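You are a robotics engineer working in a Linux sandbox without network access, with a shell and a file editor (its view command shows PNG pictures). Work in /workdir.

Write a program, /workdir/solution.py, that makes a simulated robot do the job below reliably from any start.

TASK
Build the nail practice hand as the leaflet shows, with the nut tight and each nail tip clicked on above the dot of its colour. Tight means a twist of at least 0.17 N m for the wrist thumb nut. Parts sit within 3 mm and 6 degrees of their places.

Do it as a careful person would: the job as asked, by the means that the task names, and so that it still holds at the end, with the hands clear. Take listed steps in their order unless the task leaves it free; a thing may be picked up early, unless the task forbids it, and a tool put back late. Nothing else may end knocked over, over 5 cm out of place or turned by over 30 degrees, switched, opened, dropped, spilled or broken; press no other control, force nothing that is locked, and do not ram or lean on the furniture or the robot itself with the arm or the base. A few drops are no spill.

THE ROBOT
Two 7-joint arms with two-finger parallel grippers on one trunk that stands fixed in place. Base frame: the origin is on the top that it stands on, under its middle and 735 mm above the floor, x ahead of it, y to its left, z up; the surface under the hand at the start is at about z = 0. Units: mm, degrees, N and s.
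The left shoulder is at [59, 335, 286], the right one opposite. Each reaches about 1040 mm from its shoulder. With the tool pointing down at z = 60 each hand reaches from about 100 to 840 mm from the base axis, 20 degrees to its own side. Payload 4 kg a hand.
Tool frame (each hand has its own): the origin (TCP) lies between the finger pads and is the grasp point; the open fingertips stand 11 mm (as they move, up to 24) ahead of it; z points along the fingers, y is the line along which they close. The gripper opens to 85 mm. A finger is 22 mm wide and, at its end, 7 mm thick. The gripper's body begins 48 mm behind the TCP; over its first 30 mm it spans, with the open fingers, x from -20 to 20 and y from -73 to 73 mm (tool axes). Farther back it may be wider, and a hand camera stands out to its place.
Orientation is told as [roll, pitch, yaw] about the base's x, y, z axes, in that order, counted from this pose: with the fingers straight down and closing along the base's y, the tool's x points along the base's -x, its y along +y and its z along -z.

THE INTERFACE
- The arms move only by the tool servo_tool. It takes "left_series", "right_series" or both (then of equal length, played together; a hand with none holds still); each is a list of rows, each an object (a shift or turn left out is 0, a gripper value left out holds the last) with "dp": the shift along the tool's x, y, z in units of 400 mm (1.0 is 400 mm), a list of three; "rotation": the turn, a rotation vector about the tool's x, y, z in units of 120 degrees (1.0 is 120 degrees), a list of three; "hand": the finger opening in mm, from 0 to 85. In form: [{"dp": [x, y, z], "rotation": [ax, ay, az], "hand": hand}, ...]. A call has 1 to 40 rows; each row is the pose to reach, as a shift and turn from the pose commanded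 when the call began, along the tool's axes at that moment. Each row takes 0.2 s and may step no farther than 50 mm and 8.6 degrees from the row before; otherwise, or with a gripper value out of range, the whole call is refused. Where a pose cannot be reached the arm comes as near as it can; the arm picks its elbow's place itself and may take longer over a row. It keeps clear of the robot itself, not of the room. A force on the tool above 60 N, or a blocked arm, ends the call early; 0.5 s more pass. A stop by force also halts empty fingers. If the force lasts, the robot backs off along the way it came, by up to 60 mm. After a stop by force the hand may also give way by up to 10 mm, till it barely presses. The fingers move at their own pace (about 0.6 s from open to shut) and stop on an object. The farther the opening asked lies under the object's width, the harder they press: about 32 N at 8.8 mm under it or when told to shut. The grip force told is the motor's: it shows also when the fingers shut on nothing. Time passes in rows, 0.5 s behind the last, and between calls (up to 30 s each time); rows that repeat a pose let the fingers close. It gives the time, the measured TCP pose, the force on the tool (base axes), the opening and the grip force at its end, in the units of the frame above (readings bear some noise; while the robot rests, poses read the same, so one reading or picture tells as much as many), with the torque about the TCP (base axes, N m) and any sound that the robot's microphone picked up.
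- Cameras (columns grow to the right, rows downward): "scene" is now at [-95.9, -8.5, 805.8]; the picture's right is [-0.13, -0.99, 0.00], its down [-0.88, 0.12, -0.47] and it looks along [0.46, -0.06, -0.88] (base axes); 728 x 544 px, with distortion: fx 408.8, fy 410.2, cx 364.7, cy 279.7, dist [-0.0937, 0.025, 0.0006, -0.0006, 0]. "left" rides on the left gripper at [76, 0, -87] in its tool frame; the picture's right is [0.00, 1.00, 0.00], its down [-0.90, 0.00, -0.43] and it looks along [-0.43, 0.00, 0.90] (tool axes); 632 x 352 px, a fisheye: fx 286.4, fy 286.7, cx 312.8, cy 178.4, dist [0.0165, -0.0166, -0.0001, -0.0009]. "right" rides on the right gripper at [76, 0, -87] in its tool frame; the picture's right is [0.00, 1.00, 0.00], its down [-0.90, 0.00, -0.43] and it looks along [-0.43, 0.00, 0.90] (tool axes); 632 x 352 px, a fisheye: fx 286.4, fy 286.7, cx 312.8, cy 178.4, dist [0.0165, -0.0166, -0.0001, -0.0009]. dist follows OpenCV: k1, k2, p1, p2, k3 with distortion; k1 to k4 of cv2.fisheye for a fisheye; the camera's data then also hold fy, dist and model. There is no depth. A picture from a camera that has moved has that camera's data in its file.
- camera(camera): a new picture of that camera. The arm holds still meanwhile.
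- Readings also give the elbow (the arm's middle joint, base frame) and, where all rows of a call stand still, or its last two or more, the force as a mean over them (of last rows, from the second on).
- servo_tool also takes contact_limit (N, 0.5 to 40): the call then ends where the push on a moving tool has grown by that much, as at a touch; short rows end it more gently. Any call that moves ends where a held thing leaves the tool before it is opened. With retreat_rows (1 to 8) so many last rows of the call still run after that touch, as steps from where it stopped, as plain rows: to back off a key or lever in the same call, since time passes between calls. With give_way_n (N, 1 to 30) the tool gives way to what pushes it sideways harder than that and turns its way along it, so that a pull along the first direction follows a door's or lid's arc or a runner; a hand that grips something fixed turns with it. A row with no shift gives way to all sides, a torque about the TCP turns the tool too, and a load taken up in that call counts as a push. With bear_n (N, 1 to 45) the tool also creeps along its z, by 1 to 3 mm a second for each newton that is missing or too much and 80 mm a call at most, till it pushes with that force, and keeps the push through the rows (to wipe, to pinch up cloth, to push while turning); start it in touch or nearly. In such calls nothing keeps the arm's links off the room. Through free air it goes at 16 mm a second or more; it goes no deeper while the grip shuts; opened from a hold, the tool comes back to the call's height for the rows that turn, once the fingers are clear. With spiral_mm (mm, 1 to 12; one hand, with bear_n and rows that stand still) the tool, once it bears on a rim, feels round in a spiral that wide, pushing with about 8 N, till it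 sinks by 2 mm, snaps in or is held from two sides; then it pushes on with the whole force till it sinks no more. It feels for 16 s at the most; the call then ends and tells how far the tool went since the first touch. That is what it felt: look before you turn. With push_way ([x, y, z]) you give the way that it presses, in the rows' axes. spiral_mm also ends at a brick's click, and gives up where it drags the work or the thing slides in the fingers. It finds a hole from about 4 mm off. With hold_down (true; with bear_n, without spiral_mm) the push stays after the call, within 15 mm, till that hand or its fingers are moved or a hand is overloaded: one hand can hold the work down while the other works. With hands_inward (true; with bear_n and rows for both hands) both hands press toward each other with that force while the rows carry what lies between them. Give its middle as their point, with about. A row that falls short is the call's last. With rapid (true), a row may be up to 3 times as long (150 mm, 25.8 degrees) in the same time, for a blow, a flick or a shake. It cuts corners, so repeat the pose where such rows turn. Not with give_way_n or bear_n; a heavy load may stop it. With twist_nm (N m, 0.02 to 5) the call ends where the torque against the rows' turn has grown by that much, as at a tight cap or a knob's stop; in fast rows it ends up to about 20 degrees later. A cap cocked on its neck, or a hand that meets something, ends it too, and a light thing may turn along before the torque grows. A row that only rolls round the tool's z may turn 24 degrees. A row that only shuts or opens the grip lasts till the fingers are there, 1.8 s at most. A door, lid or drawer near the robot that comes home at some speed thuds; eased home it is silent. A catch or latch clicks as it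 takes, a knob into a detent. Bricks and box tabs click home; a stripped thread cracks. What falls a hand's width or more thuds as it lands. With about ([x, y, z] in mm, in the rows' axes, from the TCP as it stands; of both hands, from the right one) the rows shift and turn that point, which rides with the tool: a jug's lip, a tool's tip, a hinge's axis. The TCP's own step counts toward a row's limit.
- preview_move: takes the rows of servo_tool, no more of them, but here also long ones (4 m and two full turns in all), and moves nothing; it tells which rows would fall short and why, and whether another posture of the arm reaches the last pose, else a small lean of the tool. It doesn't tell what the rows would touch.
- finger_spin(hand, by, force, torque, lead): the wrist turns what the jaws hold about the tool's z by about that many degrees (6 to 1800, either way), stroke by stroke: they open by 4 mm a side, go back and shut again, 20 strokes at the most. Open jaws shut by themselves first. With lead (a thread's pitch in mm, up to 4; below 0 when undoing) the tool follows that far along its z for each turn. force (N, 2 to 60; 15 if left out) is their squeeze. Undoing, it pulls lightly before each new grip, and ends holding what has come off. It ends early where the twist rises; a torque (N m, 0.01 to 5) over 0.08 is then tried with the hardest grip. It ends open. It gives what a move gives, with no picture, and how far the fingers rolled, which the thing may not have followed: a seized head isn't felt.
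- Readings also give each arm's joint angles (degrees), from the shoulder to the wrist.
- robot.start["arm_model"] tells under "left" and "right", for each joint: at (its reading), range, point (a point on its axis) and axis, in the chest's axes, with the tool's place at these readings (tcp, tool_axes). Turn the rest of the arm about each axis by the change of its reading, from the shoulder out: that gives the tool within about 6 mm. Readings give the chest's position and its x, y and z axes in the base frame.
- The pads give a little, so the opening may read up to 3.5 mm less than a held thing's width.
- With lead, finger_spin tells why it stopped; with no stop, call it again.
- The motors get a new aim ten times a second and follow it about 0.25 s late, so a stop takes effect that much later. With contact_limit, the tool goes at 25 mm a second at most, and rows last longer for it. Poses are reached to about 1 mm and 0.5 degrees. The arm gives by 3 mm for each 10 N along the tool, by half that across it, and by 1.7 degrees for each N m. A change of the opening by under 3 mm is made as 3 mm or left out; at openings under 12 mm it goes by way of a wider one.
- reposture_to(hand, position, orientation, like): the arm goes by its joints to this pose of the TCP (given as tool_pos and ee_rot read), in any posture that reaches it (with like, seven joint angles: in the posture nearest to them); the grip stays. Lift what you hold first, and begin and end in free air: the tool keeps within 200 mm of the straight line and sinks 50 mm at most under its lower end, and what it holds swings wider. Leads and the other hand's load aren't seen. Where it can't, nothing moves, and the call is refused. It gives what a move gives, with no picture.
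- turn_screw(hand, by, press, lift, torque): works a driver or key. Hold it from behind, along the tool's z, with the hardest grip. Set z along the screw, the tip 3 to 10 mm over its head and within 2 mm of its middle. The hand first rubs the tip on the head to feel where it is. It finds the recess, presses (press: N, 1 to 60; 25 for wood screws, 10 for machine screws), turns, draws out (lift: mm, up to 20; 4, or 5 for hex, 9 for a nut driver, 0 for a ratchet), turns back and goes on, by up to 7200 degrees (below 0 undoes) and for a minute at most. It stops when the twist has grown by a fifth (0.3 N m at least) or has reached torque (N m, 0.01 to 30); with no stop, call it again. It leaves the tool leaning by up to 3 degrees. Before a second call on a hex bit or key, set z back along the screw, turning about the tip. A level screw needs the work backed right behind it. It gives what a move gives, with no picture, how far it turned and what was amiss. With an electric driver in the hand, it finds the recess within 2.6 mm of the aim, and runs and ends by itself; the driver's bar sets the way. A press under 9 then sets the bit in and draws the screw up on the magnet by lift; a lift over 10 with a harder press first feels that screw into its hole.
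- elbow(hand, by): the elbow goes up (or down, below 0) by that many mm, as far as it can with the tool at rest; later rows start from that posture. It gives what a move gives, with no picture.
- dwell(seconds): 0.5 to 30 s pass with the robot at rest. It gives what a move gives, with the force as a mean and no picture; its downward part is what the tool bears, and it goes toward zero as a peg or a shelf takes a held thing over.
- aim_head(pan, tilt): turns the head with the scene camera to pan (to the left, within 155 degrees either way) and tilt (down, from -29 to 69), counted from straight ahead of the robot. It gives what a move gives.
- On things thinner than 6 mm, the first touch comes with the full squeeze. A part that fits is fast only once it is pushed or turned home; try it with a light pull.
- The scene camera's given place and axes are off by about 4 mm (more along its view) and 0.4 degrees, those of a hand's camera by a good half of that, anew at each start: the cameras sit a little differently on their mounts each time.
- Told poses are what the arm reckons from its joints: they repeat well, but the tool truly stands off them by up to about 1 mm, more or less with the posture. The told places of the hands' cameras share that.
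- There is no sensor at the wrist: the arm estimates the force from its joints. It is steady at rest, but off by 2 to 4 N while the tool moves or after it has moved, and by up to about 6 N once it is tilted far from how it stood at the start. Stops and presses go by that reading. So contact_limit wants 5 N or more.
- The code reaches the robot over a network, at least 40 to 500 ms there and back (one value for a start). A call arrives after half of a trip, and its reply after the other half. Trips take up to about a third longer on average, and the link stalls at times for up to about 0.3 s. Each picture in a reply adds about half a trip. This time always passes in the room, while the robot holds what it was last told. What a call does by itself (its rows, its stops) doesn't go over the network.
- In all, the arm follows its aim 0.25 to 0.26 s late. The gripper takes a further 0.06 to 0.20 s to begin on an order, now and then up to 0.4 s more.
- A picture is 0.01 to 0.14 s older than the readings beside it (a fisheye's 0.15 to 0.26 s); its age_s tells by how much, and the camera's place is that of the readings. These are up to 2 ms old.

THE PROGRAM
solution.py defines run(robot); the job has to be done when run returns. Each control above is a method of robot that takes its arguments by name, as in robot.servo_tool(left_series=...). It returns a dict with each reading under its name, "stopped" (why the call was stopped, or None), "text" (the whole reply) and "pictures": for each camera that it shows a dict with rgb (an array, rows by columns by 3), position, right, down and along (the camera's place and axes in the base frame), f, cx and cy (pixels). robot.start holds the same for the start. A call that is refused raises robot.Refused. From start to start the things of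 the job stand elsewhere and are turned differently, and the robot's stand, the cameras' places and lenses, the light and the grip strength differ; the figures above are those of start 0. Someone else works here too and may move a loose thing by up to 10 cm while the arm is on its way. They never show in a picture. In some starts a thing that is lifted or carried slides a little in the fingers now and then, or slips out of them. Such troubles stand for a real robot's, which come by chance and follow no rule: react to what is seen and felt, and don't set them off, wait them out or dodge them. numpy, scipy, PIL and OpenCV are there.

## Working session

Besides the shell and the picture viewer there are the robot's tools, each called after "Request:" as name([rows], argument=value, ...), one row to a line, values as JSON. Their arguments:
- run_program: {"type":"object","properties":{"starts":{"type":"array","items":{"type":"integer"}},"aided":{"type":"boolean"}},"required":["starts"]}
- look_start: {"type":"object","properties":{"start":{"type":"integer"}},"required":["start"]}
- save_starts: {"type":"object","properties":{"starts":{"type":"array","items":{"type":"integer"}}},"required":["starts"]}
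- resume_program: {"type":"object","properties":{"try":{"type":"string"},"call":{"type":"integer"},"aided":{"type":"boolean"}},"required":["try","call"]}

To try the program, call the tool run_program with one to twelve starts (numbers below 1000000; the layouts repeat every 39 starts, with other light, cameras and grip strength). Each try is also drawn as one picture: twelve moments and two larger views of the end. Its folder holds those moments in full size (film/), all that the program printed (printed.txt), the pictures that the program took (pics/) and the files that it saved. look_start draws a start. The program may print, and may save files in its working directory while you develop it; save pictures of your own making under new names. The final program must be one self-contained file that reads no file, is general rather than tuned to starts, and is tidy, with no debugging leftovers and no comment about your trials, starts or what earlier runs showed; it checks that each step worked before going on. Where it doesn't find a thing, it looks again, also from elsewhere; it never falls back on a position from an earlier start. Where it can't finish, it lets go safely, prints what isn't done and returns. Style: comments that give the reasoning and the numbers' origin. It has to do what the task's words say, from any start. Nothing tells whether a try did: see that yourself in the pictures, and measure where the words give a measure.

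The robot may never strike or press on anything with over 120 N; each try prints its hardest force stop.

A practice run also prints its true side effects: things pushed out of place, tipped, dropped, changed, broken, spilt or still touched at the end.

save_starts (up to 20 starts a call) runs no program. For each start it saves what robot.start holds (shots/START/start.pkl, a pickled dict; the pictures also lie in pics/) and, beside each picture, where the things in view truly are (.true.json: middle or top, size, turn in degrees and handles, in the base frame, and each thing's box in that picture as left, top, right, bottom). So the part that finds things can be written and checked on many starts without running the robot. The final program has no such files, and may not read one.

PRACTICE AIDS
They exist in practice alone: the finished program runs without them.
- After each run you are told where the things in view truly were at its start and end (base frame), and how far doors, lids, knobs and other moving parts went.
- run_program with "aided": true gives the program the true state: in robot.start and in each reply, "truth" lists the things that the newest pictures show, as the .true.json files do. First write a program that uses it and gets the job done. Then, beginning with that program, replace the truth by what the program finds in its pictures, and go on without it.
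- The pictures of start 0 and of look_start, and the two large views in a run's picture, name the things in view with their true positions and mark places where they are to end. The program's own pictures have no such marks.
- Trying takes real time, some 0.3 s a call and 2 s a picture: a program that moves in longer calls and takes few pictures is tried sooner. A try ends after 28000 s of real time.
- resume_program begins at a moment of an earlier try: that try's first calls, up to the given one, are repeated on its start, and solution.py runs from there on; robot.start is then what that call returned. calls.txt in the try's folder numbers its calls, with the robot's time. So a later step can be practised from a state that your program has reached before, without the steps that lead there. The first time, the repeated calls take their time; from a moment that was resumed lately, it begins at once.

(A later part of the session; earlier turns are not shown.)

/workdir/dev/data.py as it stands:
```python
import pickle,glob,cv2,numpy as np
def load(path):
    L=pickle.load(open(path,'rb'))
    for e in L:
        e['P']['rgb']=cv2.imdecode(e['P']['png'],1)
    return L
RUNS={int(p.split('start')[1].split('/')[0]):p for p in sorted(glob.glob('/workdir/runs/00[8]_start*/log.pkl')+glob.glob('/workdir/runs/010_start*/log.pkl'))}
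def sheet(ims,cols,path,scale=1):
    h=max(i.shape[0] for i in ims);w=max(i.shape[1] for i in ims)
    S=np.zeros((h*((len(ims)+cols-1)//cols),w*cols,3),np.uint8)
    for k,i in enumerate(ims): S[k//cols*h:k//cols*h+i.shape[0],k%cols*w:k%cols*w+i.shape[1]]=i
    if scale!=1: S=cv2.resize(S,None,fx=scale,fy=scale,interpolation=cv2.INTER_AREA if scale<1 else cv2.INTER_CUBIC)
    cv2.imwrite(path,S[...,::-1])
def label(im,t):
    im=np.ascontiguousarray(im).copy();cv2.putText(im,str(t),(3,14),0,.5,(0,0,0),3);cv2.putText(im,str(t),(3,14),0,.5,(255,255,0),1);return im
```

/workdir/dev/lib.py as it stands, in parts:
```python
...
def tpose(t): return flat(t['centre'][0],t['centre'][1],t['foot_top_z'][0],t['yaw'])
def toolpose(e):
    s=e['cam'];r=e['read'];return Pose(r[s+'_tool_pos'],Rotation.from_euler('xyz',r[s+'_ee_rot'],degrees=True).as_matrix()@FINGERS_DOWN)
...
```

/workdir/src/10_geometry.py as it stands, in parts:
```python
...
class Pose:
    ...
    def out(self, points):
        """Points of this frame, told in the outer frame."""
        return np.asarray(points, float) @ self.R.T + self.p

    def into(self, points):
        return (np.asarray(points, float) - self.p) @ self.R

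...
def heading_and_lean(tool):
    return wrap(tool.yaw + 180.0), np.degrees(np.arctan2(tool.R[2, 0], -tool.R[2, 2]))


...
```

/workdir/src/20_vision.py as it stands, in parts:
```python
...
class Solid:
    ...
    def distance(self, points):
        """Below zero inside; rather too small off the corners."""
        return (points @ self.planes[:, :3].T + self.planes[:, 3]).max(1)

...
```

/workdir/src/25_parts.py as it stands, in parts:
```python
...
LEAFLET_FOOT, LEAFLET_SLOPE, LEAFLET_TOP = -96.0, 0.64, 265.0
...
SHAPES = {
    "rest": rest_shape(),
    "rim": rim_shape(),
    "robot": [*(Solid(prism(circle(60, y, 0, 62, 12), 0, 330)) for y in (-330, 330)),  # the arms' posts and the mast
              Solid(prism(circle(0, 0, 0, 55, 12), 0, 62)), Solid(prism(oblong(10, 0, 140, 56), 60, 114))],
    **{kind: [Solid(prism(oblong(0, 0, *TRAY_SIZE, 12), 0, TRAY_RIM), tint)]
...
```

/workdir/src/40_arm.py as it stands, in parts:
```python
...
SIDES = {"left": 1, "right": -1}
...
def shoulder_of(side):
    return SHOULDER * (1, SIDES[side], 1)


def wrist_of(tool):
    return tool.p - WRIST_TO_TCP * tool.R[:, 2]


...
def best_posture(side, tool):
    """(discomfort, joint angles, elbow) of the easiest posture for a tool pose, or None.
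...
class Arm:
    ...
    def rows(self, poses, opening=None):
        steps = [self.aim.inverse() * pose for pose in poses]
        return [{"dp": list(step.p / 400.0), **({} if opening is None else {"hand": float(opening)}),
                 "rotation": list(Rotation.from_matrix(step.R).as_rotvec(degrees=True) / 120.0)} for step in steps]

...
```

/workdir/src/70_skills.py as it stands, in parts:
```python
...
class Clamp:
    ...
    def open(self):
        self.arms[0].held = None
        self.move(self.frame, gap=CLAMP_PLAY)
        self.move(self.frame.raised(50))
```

```bash
cd /workdir; cat dev/lib.py dev/_y.py dev/wrap.py
```

```text
import sys,glob;sys.path.insert(0,'/workdir/dev')
for _f in sorted(glob.glob('/workdir/src/[0-8]*.py')): exec(compile(open(_f).read(),_f,'exec'))
from data import *
import pickle,os
def tpose(t): return flat(t['centre'][0],t['centre'][1],t['foot_top_z'][0],t['yaw'])
def toolpose(e):
    s=e['cam'];r=e['read'];return Pose(r[s+'_tool_pos'],Rotation.from_euler('xyz',r[s+'_ee_rot'],degrees=True).as_matrix()@FINGERS_DOWN)
MOUNT=pickle.load(open('/workdir/tmp/mount.pkl','rb')) if os.path.exists('/workdir/tmp/mount.pkl') else {}
def pic(e,s=None):
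    b=[] if e['cam']=='scene' else [(toolpose(e),jaw_solids(e['read'][e['cam']+'_opening']))]
    return Picture(e['P'],MOUNT.get((s,e['cam']),np.zeros(6)),b)
def crop(p,centre,half,zoom,edges=(),pose=None,pts=()):
    c=p.pixels(np.asarray(centre,float));h=half/p.scale_at(np.asarray(centre,float));z=zoom/(2*h)
    M=np.array([[z,0,zoom/2-z*c[0]],[0,z,zoom/2-z*c[1]]]);im=cv2.warpAffine(p.rgb,M,(zoom,zoom),flags=cv2.INTER_CUBIC).clip(0,255).astype(np.uint8)
    def dot(uv,col):
        for q in (uv*z+M[:,2]).reshape(-1,2): cv2.circle(im,tuple(int(v) for v in q*16),16,col,-1,cv2.LINE_AA,4)
    for e in edges:
        if e.picture is p:
            dot(p.pixels(pose.out(e.points)),(0,0,255));dot(e.found[e.weights>.3],(0,200,0))
    for q in pts: dot(p.pixels(q),(255,0,255))
    return im
def loadlog(run):
    L=pickle.load(open(f'/workdir/runs/{run}/log.pkl','rb'))
    for n,k,r in L:
        for P in (r.get('pictures') or {}).values(): P['rgb']=cv2.imdecode(P['png'],1)
    return L
def logpics(L,mounts=None):
    out=[];read=L[0][2]
    for i,(n,k,r) in enumerate(L):
        if 'left_tool_pos' in r: read=r
        if n=='camera' and 'pictures' in r:
            cam=k['camera'];e={'cam':cam,'read':read,'P':r['pictures'][cam]}
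            b=[] if cam=='scene' else [(toolpose(e),jaw_solids(read[cam+'_opening']))]
            out.append((i,cam,Picture(e['P'],(mounts or {}).get(cam,np.zeros(6)),b),r.get('truth'),read))
    return out
from lib import *
np.set_printoptions(precision=0,suppress=True,linewidth=200)
run,side=sys.argv[1],sys.argv[2]
L=pickle.load(open(f'/workdir/runs/{run}/log.pkl','rb'))
idx=[i for i,(n,k,r) in enumerate(L) if side+'_joint angles' in r and abs(r[side+'_joint angles'][6])>174.5]
print(idx[:30])
i0=idx[0]
for i in range(i0-7,i0+3):
    n,k,r=L[i]
    if side+'_tool_pos' not in r: print(i,n);continue
    t=toolpose({'cam':side,'read':r});bp=best_posture(side,t)
    print(i,n,len(k.get(side+'_series',[])),t.p,np.array(heading_and_lean(t)),np.array(r[side+'_joint angles']),np.array(r[side+'_elbow']),bp and bp[1],to_sweep(side,t,r[side+'_joint angles'])[[1,3,4,5]])


# ---- dev wrapper: records every call ----
import pickle as _pk, time as _tm, traceback as _tb
KIND={'palm piece':'palm','hand back piece':'back','wrist thumb nut':'nut','practice thumb':'thumb','practice finger':'finger','practice long finger':'long finger','practice little finger':'little finger',**{c+' nail tip':c+' tip' for c in('red','pink','purple','teal','white')}}
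def tpose(t): return flat(t['centre'][0],t['centre'][1],t['foot_top_z'][0],t['yaw'])
class _Rec:
    def __init__(s,robot):
        s.r=robot;s.start=robot.start;s.Refused=robot.Refused;s.log=[];s.truth=robot.start.get('truth');s.keep('start',{},robot.start)
    def keep(s,name,kw,r):
        r=dict(r)
        if r.get('pictures'): r['pictures']={c:{**{k:v for k,v in P.items() if k!='rgb'},'png':cv2.imencode('.png',P['rgb'])[1]} for c,P in r['pictures'].items()}
        if r.get('truth'): s.truth=r['truth']
        s.log.append((name,kw,r))
    def __getattr__(s,name):
        def f(**kw):
            if len(s.log)>1150: raise SystemError("dev cap")
            try: r=getattr(s.r,name)(**kw)
            except s.Refused as e:
                s.log.append((name,kw,{'refused':str(e)}));print('REFUSED',name,e);raise
            s.keep(name,kw,r)
            extra=[l for l in r['text'].split('\n') if not l.startswith(('t:','left_','right_','chest','head pan','truth','left joints allow','right joints allow')) and 'stops so far' not in l]
            if extra and name!='camera': print(f'  [{len(s.log)-1}]',name,' / '.join(extra)[:400])
            return r
        return f
_run=run
def run(robot):
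    global REC
    REC=rec=_Rec(robot);t0=_tm.time();np.set_printoptions(precision=1,suppress=True,linewidth=160)
    try: _run(rec)
    except Exception: print(_tb.format_exc())
    finally:
        print('calls',len(rec.log),'real',round(_tm.time()-t0),'cpu',round(_tm.process_time()),'t',[r['t'] for _,_,r in rec.log if 't' in r][-1]);_pk.dump(rec.log,open('log.pkl','wb'))
```

```bash
cd /workdir/dev; export OMP_NUM_THREADS=1 OPENBLAS_NUM_THREADS=1; cat > _j.py <<'E'
from lib import *
np.set_printoptions(precision=0,suppress=True,linewidth=200)
run,side,a,b=sys.argv[1],sys.argv[2],int(sys.argv[3]),int(sys.argv[4])
L=pickle.load(open(f'/workdir/runs/{run}/log.pkl','rb'))
for i in range(a,b):
    n,k,r=L[i]
    if side+'_tool_pos' not in r or (n=='servo_tool' and side+'_series' not in k) or n=='camera': continue
    t=toolpose({'cam':side,'read':r});bp=best_posture(side,t)
    print(i,n[:5],len(k.get(side+'_series',[])),t.p,np.array(heading_and_lean(t)),np.array(r[side+'_joint angles']),np.array(r[side+'_elbow']),bp and bp[1])
E
python3 _j.py 021_start15 left 268 300; echo; python3 _j.py 021_start15 right 300 320; grep -n 'leaflet' ../runs/021_start15/printed.txt | head -3 | cut -c1-500
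```

```text
268 servo 5 [934.  11.  37.] [ 4. 58.] [ 36.  84.  31.  35.  26.  21. -71.] [400.  86. 328.] [ 25.  83. -15.  34.  87.  34. -89.]
269 servo 6 [935.  11.  34.] [ 4. 58.] [ 36.  84.  32.  34.  26.  21. -71.] [400.  86. 324.] [ 25.  84. -15.  33.  87.  34. -89.]
270 servo 4 [935.  10.  34.] [ 4. 58.] [ 37.  84.  32.  34.  26.  21. -72.] [400.  85. 323.] [ 25.  84. -15.  33.  87.  34. -90.]
271 servo 4 [936.  10.  34.] [ 4. 58.] [ 37.  85.  32.  34.  26.  21. -72.] [400.  85. 322.] [ 25.  84. -15.  33.  87.  34. -89.]
272 servo 4 [936.   9.  34.] [ 4. 59.] [ 37.  85.  32.  34.  26.  21. -72.] [400.  85. 322.] [ 25.  84. -15.  33.  88.  34. -90.]
273 servo 3 [936.   9.  34.] [ 4. 59.] [ 37.  85.  32.  34.  26.  21. -72.] [400.  85. 321.] [ 25.  84. -15.  33.  87.  34. -90.]
274 servo 40 [808.  -7.  33.] [-71.  59.] [ 18.  80.  30.  49.  78. -66. -67.] [456. 209. 360.] [  2.  78. -15.  48. -60.  46. 109.]
275 servo 1 [808.  -7.  33.] [-71.  59.] [ 18.  80.  30.  49.  78. -66. -67.] [456. 209. 360.] [  2.  78. -15.  48. -60.  46. 109.]
276 servo 5 [808.  -7.  73.] [-71.  59.] [ 18.  75.  31.  50.  80. -67. -70.] [449. 207. 389.] [  2.  74. -16.  50. -58.  46. 105.]
277 servo 14 [784.   4. 114.] [-30.  25.] [  42.   68.   59.   49.  113.  -62. -146.] [359.  75. 437.] [ 17.  61. -17.  48.  16.  48.  -1.]
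278 elbow 0 [784.   4. 114.] [-30.  25.] [  34.   62.   32.   49.  141.  -52. -155.] [373. 126. 480.] [ 17.  61. -17.  48.  16.  47.  -1.]
279 servo 2 [783.   3. 112.] [-30.  25.] [  34.   62.   32.   49.  140.  -52. -155.] [373. 126. 479.] [ 17.  61. -17.  48.  16.  47.  -1.]
281 servo 11 [830.  -8.  92.] [-8. 32.] [  46.   79.   78.   43.  103.  -59. -175.] [356.  40. 360.] [ 22.  67. -16.  41.  34.  45. -35.]
282 servo 7 [832.  -8.  93.] [-8. 32.] [  47.   83.   92.   43.   91.  -64. -176.] [355.  33. 328.] [ 23.  67. -16.  41.  35.  45. -37.]
283 servo 7 [832.  -8.  93.] [-8. 32.] [  47.   83.   92.   43.   91.  -64. -176.] [355.  33. 328.] [ 23.  67. -16.  41.  35.  45. -37.]
284 servo 7 [831.  -8.  93.] [-7. 33.] [  47.   83.   92.   44.   91.  -64. -176.] [353.  31. 328.] [ 23.  67. -16.  42.  36.  44. -38.]
285 servo 8 [831.  -8.  93.] [-7. 33.] [  47.   83.   91.   44.   92.  -63. -176.] [353.  31. 330.] [ 23.  67. -16.  42.  36.  44. -38.]
286 servo 16 [658. 253. 290.] [-47.  25.] [ 38.  52.  89.  78. 103. -94. -93.] [332. 134. 540.] [-17.  31. -26.  77.  -3.  56.  44.]
287 elbow 0 [658. 253. 290.] [-47.  25.] [  22.   32.   41.   78.  135.  -67. -107.] [272. 250. 640.] [-17.  30. -26.  77.  -3.  56.  44.]
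288 servo 16 [447. 490. 434.] [-68.   7.] [   4.   17.   48.   68.  160. -101.  -74.] [187. 329. 687.] [-53.  17. -37.  67.   3.  98.  85.]
289 servo 3 [449. 555. 430.] [-60.  -0.] [  -1.   23.   50.   61.  162. -103.  -75.] [230. 341. 671.] [-48.  21. -30.  60.  11. 101.  81.]
290 servo 2 [450. 555. 430.] [-60.  -0.] [  -1.   23.   50.   61.  162. -103.  -75.] [231. 342. 670.] [-47.  21. -30.  60.  11. 102.  81.]
293 aim_h 0 [450. 555. 430.] [-60.  -0.] [  -1.   23.   50.   61.  162. -103.  -75.] [231. 341. 670.] [-47.  21. -30.  60.  11. 102.  81.]
295 aim_h 0 [450. 555. 430.] [-60.  -0.] [  -1.   23.   50.   61.  162. -103.  -75.] [231. 341. 670.] [-47.  21. -30.  60.  11. 102.  81.]
297 aim_h 0 [450. 555. 430.] [-60.  -0.] [  -1.   23.   50.   61.  162. -103.  -75.] [231. 341. 670.] [-47.  21. -30.  60.  11. 102.  81.]
299 aim_h 0 [450. 555. 430.] [-60.  -0.] [  -1.   23.   50.   61.  162. -103.  -75.] [231. 341. 670.] [-47.  21. -30.  60.  11. 102.  81.]

311 repos 0 [ 450. -554.  430.] [60. -0.] [-59.  28. -56.  58.  23. 104.  72.] [ 151. -497.  661.] [-47.  21. -30.  60.  11. 102.  81.]
312 servo 16 [ 783. -213.  419.] [23. 37.] [-11.  39. -41.  50.  24.  61.   4.] [ 315. -385.  616.] [ -4.  35. -22.  51.   8.  59.  12.]
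313 servo 16 [887.  11. 337.] [19. 56.] [ 16.  54. -26.  45.  46.  33. -28.] [ 387. -245.  537.] [ 18.  52. -18.  45.  36.  31. -24.]
314 servo 11 [834.  21.  84.] [62. 40.] [  2.  81. -62.  34.  36.  49.  42.] [ 475. -322.  356.] [ 10.  73. -16.  35. -20.  47.  61.]
315 elbow 0 [831.  24.  75.] [62. 40.] [  9.  75. -24.  34. -11.  47.  58.] [ 462. -274.  398.] [ 11.  74. -16.  35. -21.  47.  61.]
316 servo 2 [832.  23.  74.] [62. 40.] [  9.  75. -24.  34. -11.  47.  58.] [ 462. -274.  397.] [ 11.  74. -16.  35. -21.  47.  62.]
318 servo 3 [810.  -4.  75.] [62. 40.] [  5.  70. -23.  47. -15.  40.  63.] [ 453. -299.  433.] [  7.  68. -16.  47. -24.  41.  67.]
319 servo 2 [811.  -4.  74.] [62. 40.] [  5.  70. -23.  46. -15.  41.  63.] [ 453. -299.  433.] [  7.  69. -16.  47. -24.  42.  67.]
```

```bash
cd /workdir/dev; export OMP_NUM_THREADS=1 OPENBLAS_NUM_THREADS=1; cat > _b.py <<'E'
from lib import *
L=pickle.load(open(f'/workdir/runs/021_start15/log.pkl','rb'))
for t in L[0][2]['truth']:
    if 'tip' not in t['name'] and 'finger' not in t['name']: print({k:t[k] for k in t if k in('name','centre','size','yaw','foot_top_z')})
for i in (313,314,315): print(i,L[i][2]['text'][:1500],'\n')
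E
python3 _b.py; grep -n 'leaflet' ../src/25_parts.py ../src/55_look.py ../src/30_find.py; ls ../runs/021_start15 ../runs/021_start15/film; sed -n 1,12p ../runs/021_start15/printed.txt | cut -c1-400
```

```text
{'name': 'practice hand rest', 'centre': [550.0, 51.0, 31.0], 'size': [196.0, 232.0, 62.0], 'yaw': 164.0, 'foot_top_z': [0.0, 62.0]}
{'name': 'palm piece', 'centre': [810.0, -69.0, 16.0], 'size': [99.0, 118.0, 24.0], 'yaw': 179.0, 'foot_top_z': [4.0, 28.0]}
{'name': 'practice thumb', 'centre': [190.0, -65.0, 12.0], 'size': [22.0, 71.0, 16.0], 'yaw': 19.0, 'foot_top_z': [4.0, 20.0]}
{'name': 'hand back piece', 'centre': [943.0, 15.0, 10.0], 'size': [99.0, 118.0, 12.0], 'yaw': -26.0, 'foot_top_z': [4.0, 16.0]}
{'name': 'wrist thumb nut', 'centre': [749.0, 204.0, 7.0], 'size': [25.0, 25.0, 14.0], 'yaw': 6.0, 'foot_top_z': [0.0, 14.0]}
{'name': 'practice hand leaflet', 'centre': [571.0, -294.0, 133.0], 'size': [420.0, 193.0, 265.0], 'yaw': -180.0, 'foot_top_z': [0.0, 265.0]}
{'name': 'card reader enter key', 'centre': [564.0, -536.0, 210.0]}
313 t: 682.6
left_tool_pos: [449.6, 555.5, 430.2]
left_ee_rot: [-0.2, 0.1, 120.2]
left_contact_force: [-0.1, 0.4, 2.1]
left_ft_torque: [-0.05, -0.09, -0.05]
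left_opening: 85.1
left_gripper_force: 0.0
left_joint angles: [-48.0, 22.0, -30.7, 59.4, 11.2, 101.0, 81.2]
left_elbow: [159.1, 449.0, 677.0]
right_tool_pos: [887.3, 11.1, 336.6]
right_ee_rot: [3.5, 55.5, -158.3]
right_contact_force: [-2.3, 1.3, -0.3]
right_ft_torque: [-0.06, -0.15, -0.08]
right_opening: 70.4
right_gripper_force: 0.1
right_joint angles: [15.6, 53.7, -26.2, 44.6, 46.1, 33.0, -28.5]
right_elbow: [386.9, -244.9, 537.0]
right joints allow a turn about the tool's z of: [190.0, -210.0]
chest position: [-0.1, -0.1, 285.7]
chest axes: [[1.0, 0.0, 0.0], [0.0, 1.0, 0.0], [0.0, 0.0, 1.0]]
head pan, tilt: [0.0, 66.1] 

314 t: 685.4
left_tool_pos: [449.5, 555.6, 430.1]
left_ee_rot: [-0.2, 0.1, 120.2]
left_contact_force: [-0.1, 0.4, 2.0]
left_ft_torque: [-0.04, -0.11, -0.05]
left_opening: 85.1
left_gripper_force: 0.2
left_joint angles: [-47.9, 22.0, -30.7, 59.4, 11.2, 101.0, 81.2]
left_elbow: [159.1, 449.0, 677.0]
right_tool_pos: [833.5, 20.9, 84.1]
right_ee_rot: [0.5, 40.3, -117.4]
right_contact_force: [-1.6, 1.2, 0.5]
right_ft_torque: [-0.12, -0.17, -0.15]
right_opening: 70.4
right_gripper_force: 0.0
right_joint angles: [2.3, 81.1, -61.5, 33.6, 35.7, 49.0, 41.8]
right_elbow: [474.9, -322.1, 355.9]
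right joints allow a turn about the tool's z of: [240.0, -140.0]
the right upper arm leant on something, up to 35 N
chest position: [-0.2, 0.0, 285.7]
chest axes: [[1.0, 0.0, 0.0004], [0.0, 1.0, -0.0004], [-0.0004, 0.0004, 1.0]]
head pan, tilt: [0.0, 66.1]
hardest press of base, trunk or arm so far: 35 N 

315 t: 688.1
left_tool_pos: [449.6, 555.6, 430.1]
left_ee_rot: [-0.2, 0.1, 120.2]
left_contact_force: [-0.1, 0.3, 2.1]
left_ft_torque: [-0.04, -0.11, -0.07]
left_opening: 85.1
left_gripper_force: 0.1
left_joint angles: [-48.0, 22.0, -30.7, 59.4, 11.2, 101.0, 81.2]
left_elbow: [159.1, 449.0, 677.0]
right_tool_pos: [830.8, 24.1, 75.4]
right_ee_rot: [-0.2, 40.1, -117.8]
right_contact_force: [-2.2, 0.1, 1.1]
right_ft_torque: [-0.03, -0.28, -0.02]
right_opening: 70.4
right_gripper_force: 0.0
right_joint angles: [8.8, 74.8, -23.5, 34.2, -11.3, 46.6, 58.2]
right_elbow: [462.1, -273.9, 398.2]
the right upper arm leant on something, up to 36 N
chest position: [-0.1, -0.1, 285.7]
chest axes: [[1.0, 0.0, 0.0], [0.0, 1.0, 0.0], [0.0, 0.0, 1.0]]
head pan, tilt: [0.0, 66.1]
hardest press of base, trunk or arm so far: 36 N 

../src/25_parts.py:36:# The leaflet stands like an easel. Its print, in brightness 0 to 9, in squares of 20 mm from the top down:
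../src/25_parts.py:102:    "leaflet": [Solid([(x, y, z) for x in (-210, 210) for y, z in (
../src/55_look.py:19:    """Find leaflet, rest and trays, with the arms standing aside."""
../src/55_look.py:24:    leaflet, best = (0.0, None), {}
../src/55_look.py:26:        leaflet = max(leaflet, find_leaflet(picture), key=lambda found: found[0])
../src/55_look.py:27:        picture = picture.behind([(leaflet[1], SHAPES["leaflet"])] if leaflet[0] > 0.8 else [])
../src/55_look.py:31:        print("survey", round(leaflet[0], 2), {k: (show(v[0].pose), round(v[0].match, 2)) for k, v in best.items()})  # DEV
../src/55_look.py:32:        # Wrong finds score under 0.7 for the leaflet and about 0.5 for the others.
../src/55_look.py:33:        if leaflet[0] > 0.8 and rest.match > 0.7 and all(found.match > 0.58 for found, in best.values()):
../src/55_look.py:35:    if leaflet[0] < 0.6 or min(found.match for found, in best.values()) < 0.45:
../src/55_look.py:36:        raise Trouble("the leaflet, the rest or a tray is not to be seen")
../src/55_look.py:37:    cell.leaflet, rough = leaflet[1], {kind: levelled(found.pose, 0) for kind, (found,) in best.items()}
../src/55_look.py:129:    grid = grid[(cell.beyond_bounds(grid) < -40) & (SHAPES["leaflet"][0].distance(cell.leaflet.into(grid + UP)) > 10)
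../src/30_find.py:84:def find_leaflet(picture):
../runs/021_start15:
calls.txt
film
film.png
log.pkl
pics
printed.txt
solution.py

../runs/021_start15/film:
00_0s.png
01_77s.png
02_184s.png
03_301s.png
04_573s.png
05_767s.png
06_1121s.png
07_1470s.png
08_2013s.png
09_2109s.png
10_2400s.png
11_2669s.png
survey 0.91 {'rest': ('[547.9  55.9  -0. ] yaw 164.2 tilt 0.0', np.float64(0.96)), 'green tray': ('[874.  -32.2   0.1] yaw -0.7 tilt 0.0', np.float64(0.93)), 'grey tray': ('[236.5 -44.3  -0. ] yaw 177.1 tilt 0.0', np.float64(0.92))}
  rest [552.5  51.5  -0.8] yaw 164.1 tilt 0.0 0.94 0.78 T[550, 51] z0 yaw 164 tilt 0
  rest [551.8  52.4  -0.5] yaw 164.1 tilt 0.0 0.95 0.80 T[550, 51] z0 yaw 164 tilt 0
  rest [550.   52.   -0.6] yaw 164.1 tilt 0.0 0.96 0.79 T[550, 51] z0 yaw 164 tilt 0
  rest [549.9  50.5  -0.3] yaw 164.1 tilt 0.0 0.95 0.83 T[550, 51] z0 yaw 164 tilt 0
mount left 4 [ 0.8 -1.1 -0.9 -0.   0.   0.   1.2  0.6 -0. ]
  rest [550.8  51.   -5.2] yaw 164.2 tilt 0.0 0.95 0.85 T[550, 51] z0 yaw 164 tilt 0
  rest [549.8  51.1  -5.3] yaw 164.0 tilt 0.0 0.94 0.81 T[550, 51] z0 yaw 164 tilt 0
  rest [547.7  49.6  -5.1] yaw 164.0 tilt 0.0 0.95 0.85 T[550, 51] z0 yaw 164 tilt 0
  rest [548.   48.7  -4.5] yaw 164.1 tilt 0.0 0.95 0.87 T[550, 51] z0 yaw 164 tilt 0
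mount right 4 [ 0.7  1.2 -5.5  0.   0.2  0.   1.4  1.1 -0.1]
dots [{'red tip': 0.2, 'pink tip': 1.3}, {'white tip': 0.7}, {'red tip': 1.2, 'pink tip': 0.9}, {'pink tip': 1.9, 'purple tip': 0.2}, {'teal tip': 0.1}]
```

View /workdir/runs/021_start15/film/05_767s.png

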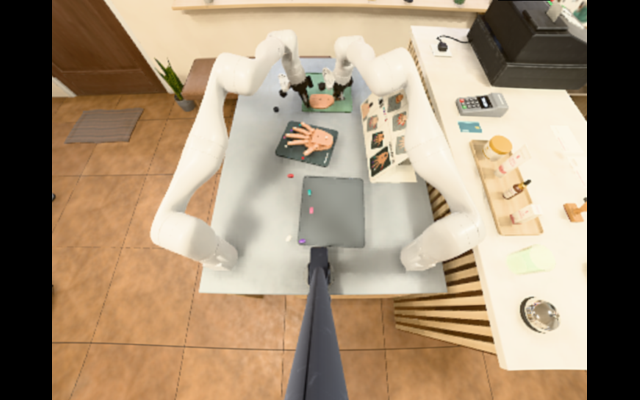

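```bash
cd /workdir; sed -n 30,48p src/25_parts.py | cut -c1-160; sed -n 100,112p src/25_parts.py; cd dev; cat > _b.py <<'E'
from lib import *
L=pickle.load(open(f'/workdir/runs/021_start15/log.pkl','rb'))
np.set_printoptions(precision=2,suppress=True,linewidth=200)
m=L[0][2]['arm_model']['right']
print(m if not isinstance(m,dict) else {k:v for k,v in m.items()})
E
python3 _b.py
```

```text
KIT = ["palm", *(kind for kind, *_ in DIGITS), "back", "nut", *TIPS]

REST_SIZE, REST_TOP, GUIDE_TOP, STUD_TOP = (196.0, 232.0), 14.0, 47.0, 62.0
PALM_ON_REST = flat(-11.7, 46.5, REST_TOP)
TRAY_SIZE, TRAY_FLOOR, TRAY_RIM = (280.0, 240.0), 4.0, 9.0

# The leaflet stands like an easel. Its print, in brightness 0 to 9, in squares of 20 mm from the top down:
LEAFLET_PRINT = """777777777777777999998 899757998778998799987 998999999999999999897 832369766897677986787
                   511268555785557866667 643487656887669866688 899978888999999988888 899757999999999856558
                   999999888996555525328 985799676673324635328 777887555875438622217 877778887999999622337"""
LEAFLET_FOOT, LEAFLET_SLOPE, LEAFLET_TOP = -96.0, 0.64, 265.0


def ring_of(kind):
    return np.array([0.0, FINGER_SIZES[kind][0] / 2 - RING_FROM_END, 0.0])


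def tenon_of(kind):
    return np.array([0.0, TENON_FROM_END - FINGER_SIZES[kind][0] / 2, 0.0])
    **{kind: [Solid(prism(oblong(0, 0, *TRAY_SIZE, 12), 0, TRAY_RIM), tint)]
       for kind, tint in (("green tray", GREEN), ("grey tray", DARK))},
    "leaflet": [Solid([(x, y, z) for x in (-210, 210) for y, z in (
        (LEAFLET_FOOT, 0), (LEAFLET_FOOT + LEAFLET_SLOPE * LEAFLET_TOP, LEAFLET_TOP), (100, LEAFLET_TOP), (100, 0))])],
    "palm": [Solid(prism(HAND_OUTLINE, 0, LEDGE), SKIN), Solid(prism(BLOCK_OUTLINE, 0, BLOCK_TOP), SKIN),
             *(Solid(circle(*hole, BLOCK_TOP, 3.3), HOLE, 2.0) for hole in PIN_HOLES),
             *(Solid(np.vstack([prism(circle(*peg, 0, 2.85, 12), LEDGE, PEG_TOP - 1.5),
                                circle(*peg, PEG_TOP, 1.9, 12)]), WHITE) for _, peg, *_ in DIGITS)],
    "back": [Solid(prism(HAND_OUTLINE, 0, BACK_TOP), SKIN),
             *(Solid(circle(*hole, BACK_TOP, 3.3), HOLE, 2.0) for hole in PIN_HOLES)],
    "stud": [Solid(np.vstack([circle(0, 0, 0, 3.5), circle(0, 0, 12.0, 2.6)]), HOLE)],  # where it stands out of the back
    "nut": [Solid(prism(circle(0, 0, 0, 12.2), 0, 14.0), DARK), Solid(circle(0, 0, 14.0, 3.15), HOLE, 2.0)],
    **{kind: finger_shape(kind) for kind in FINGER_SIZES},
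{'at': [-16.28, 14.96, -47.63, 87.87, 10.62, 82.2, 147.92], 'range': [[-175.0, 175.0], [-126.0, 126.0], [-175.0, 175.0], [2.0, 145.0], [-175.0, 175.0], [-117.0, 117.0], [-175.0, 175.0]], 'point': [[60.0, -330.0, -128.3], [58.5, -335.2, 0.0], [108.8, -356.5, 203.3], [157.8, -366.3, 407.8], [329.9, -251.8, 380.2], [418.8, -196.2, 365.6], [417.7, -195.1, 198.2]], 'axis': [[0.0, 0.0, 1.0], [0.2804, 0.9599, 0.0], [-0.2478, 0.0724, -0.9661], [-0.4962, 0.847, 0.1907], [-0.8407, -0.5236, 0.138], [-0.5277, 0.8494, 0.0082], [0.0063, -0.0057, 1.0]], 'slides': [False, False, False, False, False, False, False], 'tcp': [416.8, -194.3, 56.1], 'tool_axes': [[-1.0, 0.0039, 0.0064], [0.004, 1.0, 0.0057], [-0.0063, 0.0057, -1.0]]}
```

```bash
cd /workdir/dev; export OMP_NUM_THREADS=1 OPENBLAS_NUM_THREADS=1; grep -l 'leant' ../runs/*/printed.txt; cat > elbowstat.py <<'E'
from lib import *
np.set_printoptions(precision=0,suppress=True,linewidth=200)
for f in sorted(sum([glob.glob(f'/workdir/runs/{a}_*/log.pkl') for a in sys.argv[1:]],[])):
    L=pickle.load(open(f,'rb'))
    lf=[t for t in L[0][2]['truth'] if 'leaflet' in t['name']]
    if not lf: print(f,'no leaflet');continue
    P=tpose(lf[0]);out=[]
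    for side in SIDES:
        best=(999,);j6=(999,);dev=(0,)
        for i,(n,k,r) in enumerate(L):
            if side+'_elbow' not in r: continue
            e=np.array(r[side+'_elbow']);t=toolpose({'cam':side,'read':r});s=shoulder_of(side);w=wrist_of(t)
            pts=np.array([s+(e-s)*a for a in (.4,.6,.8,1)]+[e+(w-e)*a for a in (.25,.5,.75)])
            d=SHAPES['leaflet'][0].distance(P.into(pts));j=r[side+'_joint angles']
            if d.min()<best[0]: best=(round(d.min()),i,int(d.argmin()),round(j[2]))
            if j[5]<j6[0]: j6=(round(j[5]),i)
        out.append((side[0],best,j6))
    print(f.split('/')[-2],P.p[:2],out,'elbow calls',sum(n=='elbow' for n,k,r in L),'repost',sum(n=='reposture_to' for n,k,r in L))
E
python3 elbowstat.py 020 021
```

```text
../runs/021_start15/printed.txt
020_start0 [ 499. -314.] [('l', (241, 962, 6, -45), (-11, 363)), ('r', (77, 293, 0, -26), (14, 867))] elbow calls 9 repost 1
020_start1 [652. 290.] [('l', (200, 1280, 6, 51), (-1, 1274)), ('r', (239, 676, 6, -22), (-9, 796))] elbow calls 7 repost 1
020_start14 [562. 201.] [('l', (318, 81, 6, 10), (14, 306)), ('r', (278, 148, 6, -61), (11, 531))] elbow calls 1 repost 0
020_start16 [647. 261.] [('l', (292, 446, 6, -54), (12, 411)), ('r', (254, 302, 6, -50), (19, 305))] elbow calls 1 repost 0
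020_start17 [ 538. -306.] [('l', (307, 161, 6, -8), (-39, 339)), ('r', (142, 42, 0, -45), (9, 263))] elbow calls 1 repost 1
020_start2 [ 491. -303.] [('l', (318, 752, 6, 43), (18, 806)), ('r', (68, 307, 0, -25), (5, 305))] elbow calls 2 repost 1
020_start25 [ 552. -310.] [('l', (382, 335, 6, 4), (22, 459)), ('r', (123, 92, 0, -5), (10, 265))] elbow calls 0 repost 0
020_start3 [ 500. -307.] [('l', (286, 81, 3, 112), (15, 174)), ('r', (86, 254, 0, -26), (16, 145))] elbow calls 1 repost 0
020_start4 [551. 118.] [('l', (263, 163, 6, 24), (13, 241)), ('r', (295, 42, 3, -71), (11, 188))] elbow calls 1 repost 1
020_start5 [647. 175.] [('l', (195, 1000, 6, -7), (2, 863)), ('r', (266, 1194, 6, -18), (5, 1499))] elbow calls 18 repost 0
020_start6 [ 462. -307.] [('l', (199, 352, 6, 30), (12, 588)), ('r', (119, 40, 0, -52), (5, 275))] elbow calls 3 repost 0
020_start8 [664. 217.] [('l', (328, 255, 6, -18), (18, 105)), ('r', (271, 137, 6, -26), (12, 449))] elbow calls 0 repost 0
021_start11 [654. 145.] [('l', (306, 182, 6, 4), (13, 360)), ('r', (250, 86, 6, -50), (16, 466))] elbow calls 0 repost 0
021_start12 [652. 209.] [('l', (318, 263, 6, 15), (10, 277)), ('r', (330, 39, 6, -55), (15, 462))] elbow calls 1 repost 0
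021_start13 [ 495. -305.] [('l', (305, 498, 6, 2), (20, 493)), ('r', (88, 40, 0, -72), (15, 172))] elbow calls 2 repost 0
021_start15 [ 571. -294.] [('l', (251, 1023, 6, 5), (-118, 1071)), ('r', (70, 314, 1, -62), (9, 644))] elbow calls 10 repost 3
021_start18 [ 668. -318.] [('l', (303, 554, 6, -47), (-7, 354)), ('r', (126, 313, 2, -36), (-27, 287))] elbow calls 4 repost 0
021_start19 [654. 194.] [('l', (271, 259, 6, 6), (17, 653)), ('r', (283, 39, 6, -46), (23, 364))] elbow calls 0 repost 0
021_start7 [645. 123.] [('l', (337, 284, 6, 27), (16, 76)), ('r', (303, 215, 6, -22), (18, 460))] elbow calls 0 repost 0
021_start9 [661. 175.] [('l', (322, 171, 6, 8), (17, 75)), ('r', (349, 39, 6, -59), (12, 151))] elbow calls 1 repost 0
```

```bash
cd /workdir/dev; export OMP_NUM_THREADS=1 OPENBLAS_NUM_THREADS=1; cat > _b.py <<'E'
from lib import *
np.set_printoptions(precision=0,suppress=True,linewidth=200)
surf=np.array([(x,y,z) for x in range(-210,211,10) for y,z in [(LEAFLET_FOOT+LEAFLET_SLOPE*z,z) for z in range(5,266,10)]+[(80,265),(90,265),(97,265)]])
for run in '020_start0 020_start2 020_start3 020_start6 021_start13 021_start15 021_start18'.split():
    L=pickle.load(open(f'/workdir/runs/{run}/log.pkl','rb'))
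    P=tpose([t for t in L[0][2]['truth'] if 'leaflet' in t['name']][0]);S=P.out(surf);side='right';last=None;rows=[]
    for i,(n,k,r) in enumerate(L):
        if side+'_elbow' not in r: continue
        e=np.array(r[side+'_elbow']);t=toolpose({'cam':side,'read':r});s=shoulder_of(side);w=wrist_of(t)
        if last is not None and np.linalg.norm(e-last)<8: continue
        last=e
        pts=np.array([s+(e-s)*a for a in np.linspace(0,1,11)])
        d=cdist(pts,S).min(1);bp=best_posture(side,t)
        if d.min()<112: rows.append(f"  {i} {n[:5]} {len(k.get(side+'_series',[]))} d={d.min():.0f} at {d.argmin()} el {e} j {np.array(r[side+'_joint angles'])} ideal {bp and bp[2]}")
    print(run,P.p[:2],round(P.yaw));print('\n'.join(rows[:7]))
E
python3 _b.py
```

```text
020_start0 [ 499. -314.] 178
  280 servo 7 d=101 at 5 el [ 468. -285.  376.] j [  7.  78. -23.  35.  -4.  23.  36.] ideal [ 464. -267.  383.]
  283 servo 3 d=103 at 5 el [ 463. -310.  404.] j [  4.  74. -25.  45.  -4.  18.  37.] ideal [ 458. -285.  413.]
  286 servo 2 d=99 at 5 el [ 466. -307.  393.] j [  4.  76. -24.  45.  -4.  16.  37.] ideal [ 462. -282.  402.]
  287 servo 5 d=95 at 5 el [ 469. -307.  381.] j [  4.  77. -25.  45.  -4.  15.  38.] ideal [ 465. -281.  391.]
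020_start2 [ 491. -303.] 178
  266 servo 7 d=97 at 5 el [ 465. -290.  394.] j [  6.  75. -16.  31. -14.  42.  47.] ideal [ 463. -284.  396.]
  269 servo 2 d=92 at 5 el [ 468. -290.  382.] j [  6.  77. -16.  32. -14.  41.  48.] ideal [ 467. -283.  384.]
  270 servo 5 d=89 at 5 el [ 469. -289.  374.] j [  6.  78. -16.  32. -14.  39.  48.] ideal [ 468. -283.  375.]
  278 servo 40 d=105 at 5 el [ 460. -277.  404.] j [  8.  74. -13.  43. -14.  28.  41.] ideal [ 460. -277.  404.]
  306 servo 14 d=81 at 5 el [ 472. -310.  371.] j [  4.  79. -25.  33. -17.  32.  57.] ideal [ 468. -289.  379.]
  309 servo 3 d=88 at 5 el [ 464. -343.  404.] j [ -1.  74. -28.  46. -18.  25.  61.] ideal [ 459. -311.  417.]
020_start3 [ 500. -307.] -177
  245 servo 4 d=101 at 5 el [ 471. -307.  373.] j [  4.  78. -24.  25.  -4.  47.  46.] ideal [ 468. -290.  379.]
  248 servo 2 d=97 at 5 el [ 474. -307.  359.] j [  4.  80. -25.  25.  -4.  46.  47.] ideal [ 471. -290.  366.]
  249 servo 5 d=94 at 5 el [ 475. -307.  350.] j [  4.  82. -25.  25.  -4.  45.  48.] ideal [ 473. -290.  357.]
020_start6 [ 462. -307.] -179

021_start13 [ 495. -305.] -177
  272 servo 2 d=107 at 5 el [ 468. -292.  381.] j [  6.  77. -18.  31. -11.  41.  46.] ideal [ 466. -283.  384.]
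  273 servo 5 d=104 at 5 el [ 470. -292.  371.] j [  6.  79. -18.  31. -11.  40.  47.] ideal [ 469. -282.  373.]
021_start15 [ 571. -294.] -180
  314 servo 11 d=83 at 7 el [ 475. -322.  356.] j [  2.  81. -62.  34.  36.  49.  42.] ideal [ 455. -257.  410.]
  643 servo 9 d=85 at 7 el [ 472. -349.  371.] j [ -2.  79. -32.  45.  -6.   9.  45.] ideal [ 465. -290.  393.]
021_start18 [ 668. -318.] -179
```

```bash
cd /workdir; grep -v 'hardest press' runs/021_start15/printed.txt | awk '/== red tip/,0' | cut -c1-200 | head -60
```

```text
== red tip 451
-- mount red tip [('left', [86.0, 0.0])] None 451
  stock [('red tip', [389.0, 115.0], 0.97), ('teal tip', [311.0, 37.0], 0.93), ('pink tip', [238.0, 29.0], 0.89), ('purple tip', [119.0, 60.0], 0.86), ('white tip', [133.0, 108.0], 0.74)] dropped []
  ways 0.340 0.520
  located red tip [388.4 115.1   0.4] yaw 177.7 tilt 0.0 0.92 1.00 0.40 T[388, 115] z0 yaw 177 tilt 0
  colour {'red tip': 0.2, 'pink tip': 1.2}
Planning anew: the red tip lies otherwise than planned for.
-- mount red tip [('left', [-92.0, 0.0])] None 458
  stock [('red tip', [388.0, 115.0], 0.96)] dropped []
  ways 0.732 0.398
  located red tip [388.2 114.9  -0.2] yaw 177.1 tilt 0.0 0.97 1.00 0.24 T[388, 115] z0 yaw 177 tilt 0
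  colour {'red tip': 0.3, 'pink tip': 1.2}
  at grip [0.2 0.1 0.4 0.1 0.1 0.2] [ 1.4 -1.7  1.3]
  ground 0.7 [ 0.4 -1.2  5.6] -0.2
  gripped 14.0 41.9 [ 0.7 -0.9 -0.   0.   0.  -0.3] 0.96
  rest [550.7  50.5  -0.3] yaw 163.9 tilt 0.0 0.94 0.47 T[550, 51] z0 yaw 164 tilt 0
  base thumb [ 0.6 -1.   0.9  0.   0.   0.1] 0.91 0.50 T[495, 33] z26 yaw -140 tilt 0 [495.   33.2  26.6] yaw -140.1 tilt 0.0
  in hand [-0.5  0.  -0. ] [ 0.  -0.   0.1] 0.90 0.50 0.43 [478.   54.3  70. ] yaw -139.9 tilt 0.1 T[477, 55] z69 yaw -140 tilt 1
  in hand [-0.5  0.  -0. ] [ 0.  -0.1  0.4] 0.91 0.50 0.42 [478.   54.3  70. ] yaw -139.7 tilt 0.1 T[477, 55] z69 yaw -140 tilt 1
  touch [ 0.1 -0.1  2.9  0.3 -0.2  0.2] [-0.7  0.2  5.5] 0
  touch [ 0.5 -0.3  1.2  0.2 -0.2  0.2] [-0.8  1.3  4.1] 0
  push [477.9  53.6  63.5] [-1.3  0.3 13. ] 0
  push [478.2  53.5  63.5] [-1.9  0.3 16.3] 0
  push [478.4  53.3  63.5] [-2.6  0.8 18.4] 0
  rest [550.7  50.7  -0.9] yaw 163.8 tilt 0.0 0.91 0.44 T[550, 51] z0 yaw 164 tilt 0
  sits red tip [ 0.3 -0.6  0.2  0.  -0.   5.5] 0.93 0.88 T[477, 54] z38 yaw -131 tilt 0 wanted [477.2  55.1  35.6] yaw -140.3 tilt 0.0 True
  rest [551.2  50.6  -0.4] yaw 164.0 tilt 0.0 0.93 0.45 T[550, 51] z0 yaw 164 tilt 0
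  sits red tip [ 0.5 -1.1  2.1 -0.  -0.   7.2] 0.89 1.00 T[477, 54] z38 yaw -131 tilt 0 wanted [477.7  54.8  36.1] yaw -140.1 tilt 0.0 True
Trying again: the red tip is not on its seat.
survey 0.91 {'rest': ('[549.8  55.7   0. ] yaw 164.0 tilt 0.0', np.float64(0.79)), 'green tray': ('[876.6 -32.9  -0. ] yaw -0.8 tilt 0.0', np.float64(0.96)), 'grey tray': ('[237.4 -44.4  -0. ] yaw 177
  rest [550.9  51.   -0. ] yaw 163.9 tilt 0.0 0.94 0.66 T[550, 51] z0 yaw 164 tilt 0
  rest [550.7  50.5  -0. ] yaw 163.9 tilt 0.0 0.94 0.59 T[550, 51] z0 yaw 164 tilt 0
  sits red tip [ 0.6 -1.  -0.   0.   0.   6.1] 0.87 1.00 T[477, 54] z38 yaw -131 tilt 0 wanted [477.2  54.8  36.5] yaw -140.2 tilt 0.0 True
search ['red tip'] 250 [390. 120.   0.] 733
  stock [('teal tip', [311.0, 37.0], 0.94), ('purple tip', [117.0, 60.0], 0.91), ('pink tip', [237.0, 29.0], 0.87)] dropped []
search ['red tip'] 250 [270. 150.   0.] 636
  stock [('teal tip', [311.0, 37.0], 0.96), ('purple tip', [118.0, 59.0], 0.94), ('pink tip', [237.0, 29.0], 0.83)] dropped []
search ['red tip'] 250 [450. 240.   0.] 587
  stock [] dropped []
search ['red tip'] 250 [480. -60.   0.] 538
  stock [('teal tip', [311.0, 38.0], 0.94)] dropped []
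search ['red tip'] 250 [270. -90.   0.] 492
  tray grey tray [240.3 -48.8  -5.1] yaw 177.0 tilt 0.0 0.95 0.79 T[240, -50] z0 yaw 177 tilt 0
  stock [('teal tip', [311.0, 37.0], 0.95), ('purple tip', [118.0, 60.0], 0.92)] dropped []
search ['red tip'] 250 [210. 270.   0.] 441
  stock [('teal tip', [311.0, 38.0], 0.95)] dropped []
search ['red tip'] 250 [660.  60.   0.] 422
  stock [] dropped []
search ['red tip'] 250 [600. 300.   0.] 365
  stock [] dropped []
search ['red tip'] 250 [ 210. -210.    0.] 353
  stock [('teal tip', [311.0, 36.0], 0.95), ('pink tip', [237.0, 28.0], 0.89)] dropped []
search ['red tip'] 250 [690. -60.   0.] 303
  stock [] dropped []
search ['red tip'] 250 [ 60. 120.   0.] 284
elbow left [ -2.6  49.5 -87.2 133.7  32.5  50.7  73. ]
  -> [ -2.5  49.1 -86.8 133.6  32.   50.5  73.5]
  stock [('purple tip', [119.0, 58.0], 0.96)] dropped []
search ['red tip'] 250 [750. 240.   0.] 264
  stock [] dropped []
```

```bash
cd /workdir; cat src/55_look.py | sed -n 85,146p; grep -E '  (stud|down) |== nut' runs/021_start*/printed.txt | grep -A3 '== nut' | grep -v '==' | cut -c6-110 | head -30
```

```text
                   if picture.behind([(cell.rest, SHAPES["rest"])]).shows(points, margin=0.5).all()]
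        if not colours:
            raise Trouble("a dot on the rest is not to be seen")
        gaps.append(colour_gaps(np.median(np.vstack(colours), 0)))
    print("dots", [{k: round(float(v), 1) for k, v in g.items() if v < 2} for g in gaps])  # DEV
    return min(itertools.permutations(TIPS), key=lambda kinds: sum(gap[kind] ** 2 for gap, kind in zip(gaps, kinds)))


def take_stock(cell, picture, but=None):
    """Bring the trays and the list of loose parts up to date with a hand camera's picture."""
    for tray in cell.trays:  # its score is how much of its outline the best view so far has matched
        if in_good_view(picture, tray.pose.out(footprint(tray.kind))).mean() > max(tray.score, 0.3):
            found = fit_near([picture], SHAPES[tray.kind], tray.pose)
            print("  tray", tray.kind, show(found.pose), f"{found.match:.2f} {found.seen:.2f}", tru("palm parts tray" if tray.kind[:4] == "gree" else "finger parts tray", tray.pose.p))  # DEV
            if found.match > 0.55 and found.match * found.seen > tray.score:
                tray.pose, tray.score = levelled(found.pose, 0), found.match * found.seen
    picture = picture.behind([(cell.rest, SHAPES["rest"][1:])]
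                             + [(cell.rest * seat.pose, SHAPES[seat.kind]) for seat in cell.built])
    seen = [part for part in find_parts(picture, cell.ground, cell.wanted()) if cell.beyond_bounds(part.pose.p) < 0
            and sum(mirage.kind == part.kind and not differ(mirage.pose, part.pose, 5, 180) for mirage in cell.mirages) < 2]
    others = [part for part in cell.loose if part is not but]
    # A part is gone where the picture would surely show it; where it is seen anew, the new sighting counts.
    unseen = [part for part in others if not in_good_view(picture, part.pose.out(footprint(part.kind)), 300).all()
              or fit([picture], SHAPES[part.kind], part.pose, level_spread(2, 1, 3)).match > least_match(part.kind, 0) - 0.1]
    cell.last_seen.update({part.kind: part.pose.p for part in others})
    cell.loose = apart([but] * (but is not None) + sorted(seen + unseen, key=lambda part: -part.score - 0.1 * (part in seen)))
    cell.mark_bounds()
    print("  stock", [(part.kind, part.pose.p[:2].round().tolist(), round(float(part.score), 2)) for part in seen], "dropped", [part.kind for part in others if not any(q.kind == part.kind for q in cell.loose)])  # DEV


def glance(cell, point, distance):
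    """Take stock round a point. Gives the picture, or None if no arm gets a view."""
    picture = cell.look_at(point, distance)
    if picture:
        take_stock(cell, picture)
    return picture


def search(cell, kinds, distances):
    """Look over the table until parts of all these kinds are known, from each distance in turn.

    It begins where a part was seen last, or else at the tray that it belongs in.
    """
    grid = np.array([(x, y, 0.0) for x in range(0, 1100, 30) for y in range(-600, 800, 30)])
    grid = grid[(cell.beyond_bounds(grid) < -40) & (SHAPES["leaflet"][0].distance(cell.leaflet.into(grid + UP)) > 10)
                & np.all([solid.distance(grid + UP) > 10 for solid in SHAPES["robot"]], 0)]
    for distance in distances:
        unseen = grid
        while len(unseen):
            missing = list(Counter(kinds) - Counter(part.kind for part in cell.loose))
            if not missing:
                return
            centre = cell.last_seen.get(missing[0], cell.trays[missing[0] not in (*LARGE, "nut")].pose.p)
            odds, spans = 1 / (1 + (np.linalg.norm(unseen - centre, axis=1) / 120) ** 4), cdist(unseen, unseen)
            best = np.argmax(np.maximum(1 - spans / (0.5 * distance), 0) @ odds)
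            print("search", missing, distance, unseen[best], len(unseen))  # DEV
            picture = glance(cell, unseen[best], distance)
            done = spans[best] < 0.2 * distance  # this much has had the best view that there is
            if picture:  # farther out a point counts as seen with room for a part round it
                room = circle(0, 0, 0, 15 + np.ptp(points_of(missing[0])[:, 1]) / 4, 4)
                done |= np.all([in_good_view(picture, unseen + shift, 1.35 * distance) for shift in room], 0)
            unseen = unseen[~done]
021_start11/printed.txt:  stud [ 0.3 -1. ] 0.54 1.00
021_start11/printed.txt:  down 3.0 [ 0.3  0.4 10.5 -0.1  0.2 -0.1] [ 0.4 -0.1  2.4] [-0.2  0.1  0.1]
021_start11/printed.txt:  stud [ 0.4 -0.8] 0.50 1.00

021_start12/printed.txt:  stud [1.2 0.3] 0.54 1.00
021_start12/printed.txt:  down -0.3 [-0.3 -0.1  7.2  0.1  0.2 -0.2] [-0.1  0.4  1.9] [-0.2 -0.1  0.1]
021_start13/printed.txt:  down 1.1 [ 0.4 -0.1  1.1  0.2  0.1  0.1] [0.9 0.5 4.5] [-0.2  0.1  0.2]

021_start13/printed.txt:  stud [1.3 0.1] 0.49 1.00
021_start13/printed.txt:  down -0.4 [-0.2  0.1  7.1 -0.1 -0.1 -0.1] [ 1.1 -0.9  4.6] [0.5 0.1 0.1]
021_start15/printed.txt:  down 0.2 [ 0.5 -0.2  0.2  0.3 -0.  -0.1] [ 1.  -1.2  4.2] [-0.1 -0.3  0.1]

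021_start15/printed.txt:  stud [ 1.1 -0.5] 0.51 1.00
021_start15/printed.txt:  down 3.7 [ 0.1 -0.1 11.2  0.1  0.1 -0.1] [-0.8  0.1 -1.2] [ 0.1 -0.1 -0. ]
021_start15/printed.txt:  stud [-0.9  0. ] 0.42 1.00

021_start18/printed.txt:  stud [-0.5  0.7] 0.46 1.00
021_start18/printed.txt:  down -0.8 [-0.2 -0.2  6.7 -0.  -0.  -0.1] [-2.6 -2.6  4.6] [-0.4 -0.1  0. ]
021_start19/printed.txt:  down 0.6 [ 0.5 -0.1  0.6 -0.   0.1  0. ] [0.3 1.3 2.3] [0.2 0.2 0.1]

021_start19/printed.txt:  stud [ 0.3 -0.1] 0.42 1.00
021_start19/printed.txt:  down 3.5 [-0.4  0.2 11.   0.1 -0.2 -0. ] [-0.8 -0.1  0.5] [0.2 0.1 0.2]
021_start19/printed.txt:  stud [ 0.1 -0.3] 0.44 1.00

021_start7/printed.txt:  stud [-1.6  0.4] 0.60 1.00
021_start7/printed.txt:  down -1.5 [ 1.1 -0.1  6.  -0.  -0.  -0. ] [2.9 1.7 2.7] [-0.4 -0.3  0.1]
021_start9/printed.txt:  down 0.6 [ 0.3 -0.6  0.6  0.1  0.1 -0.1] [ 0.4 -0.5  2.9] [ 0.1 -0.2 -0.1]

021_start9/printed.txt:  stud [ 0.2 -0.2] 0.57 1.00
021_start9/printed.txt:  down 2.8 [ 0.3  0.6 10.3 -0.1 -0.  -0.3] [-0.2  0.4  0.1] [ 0.1 -0.3 -0.1]
```

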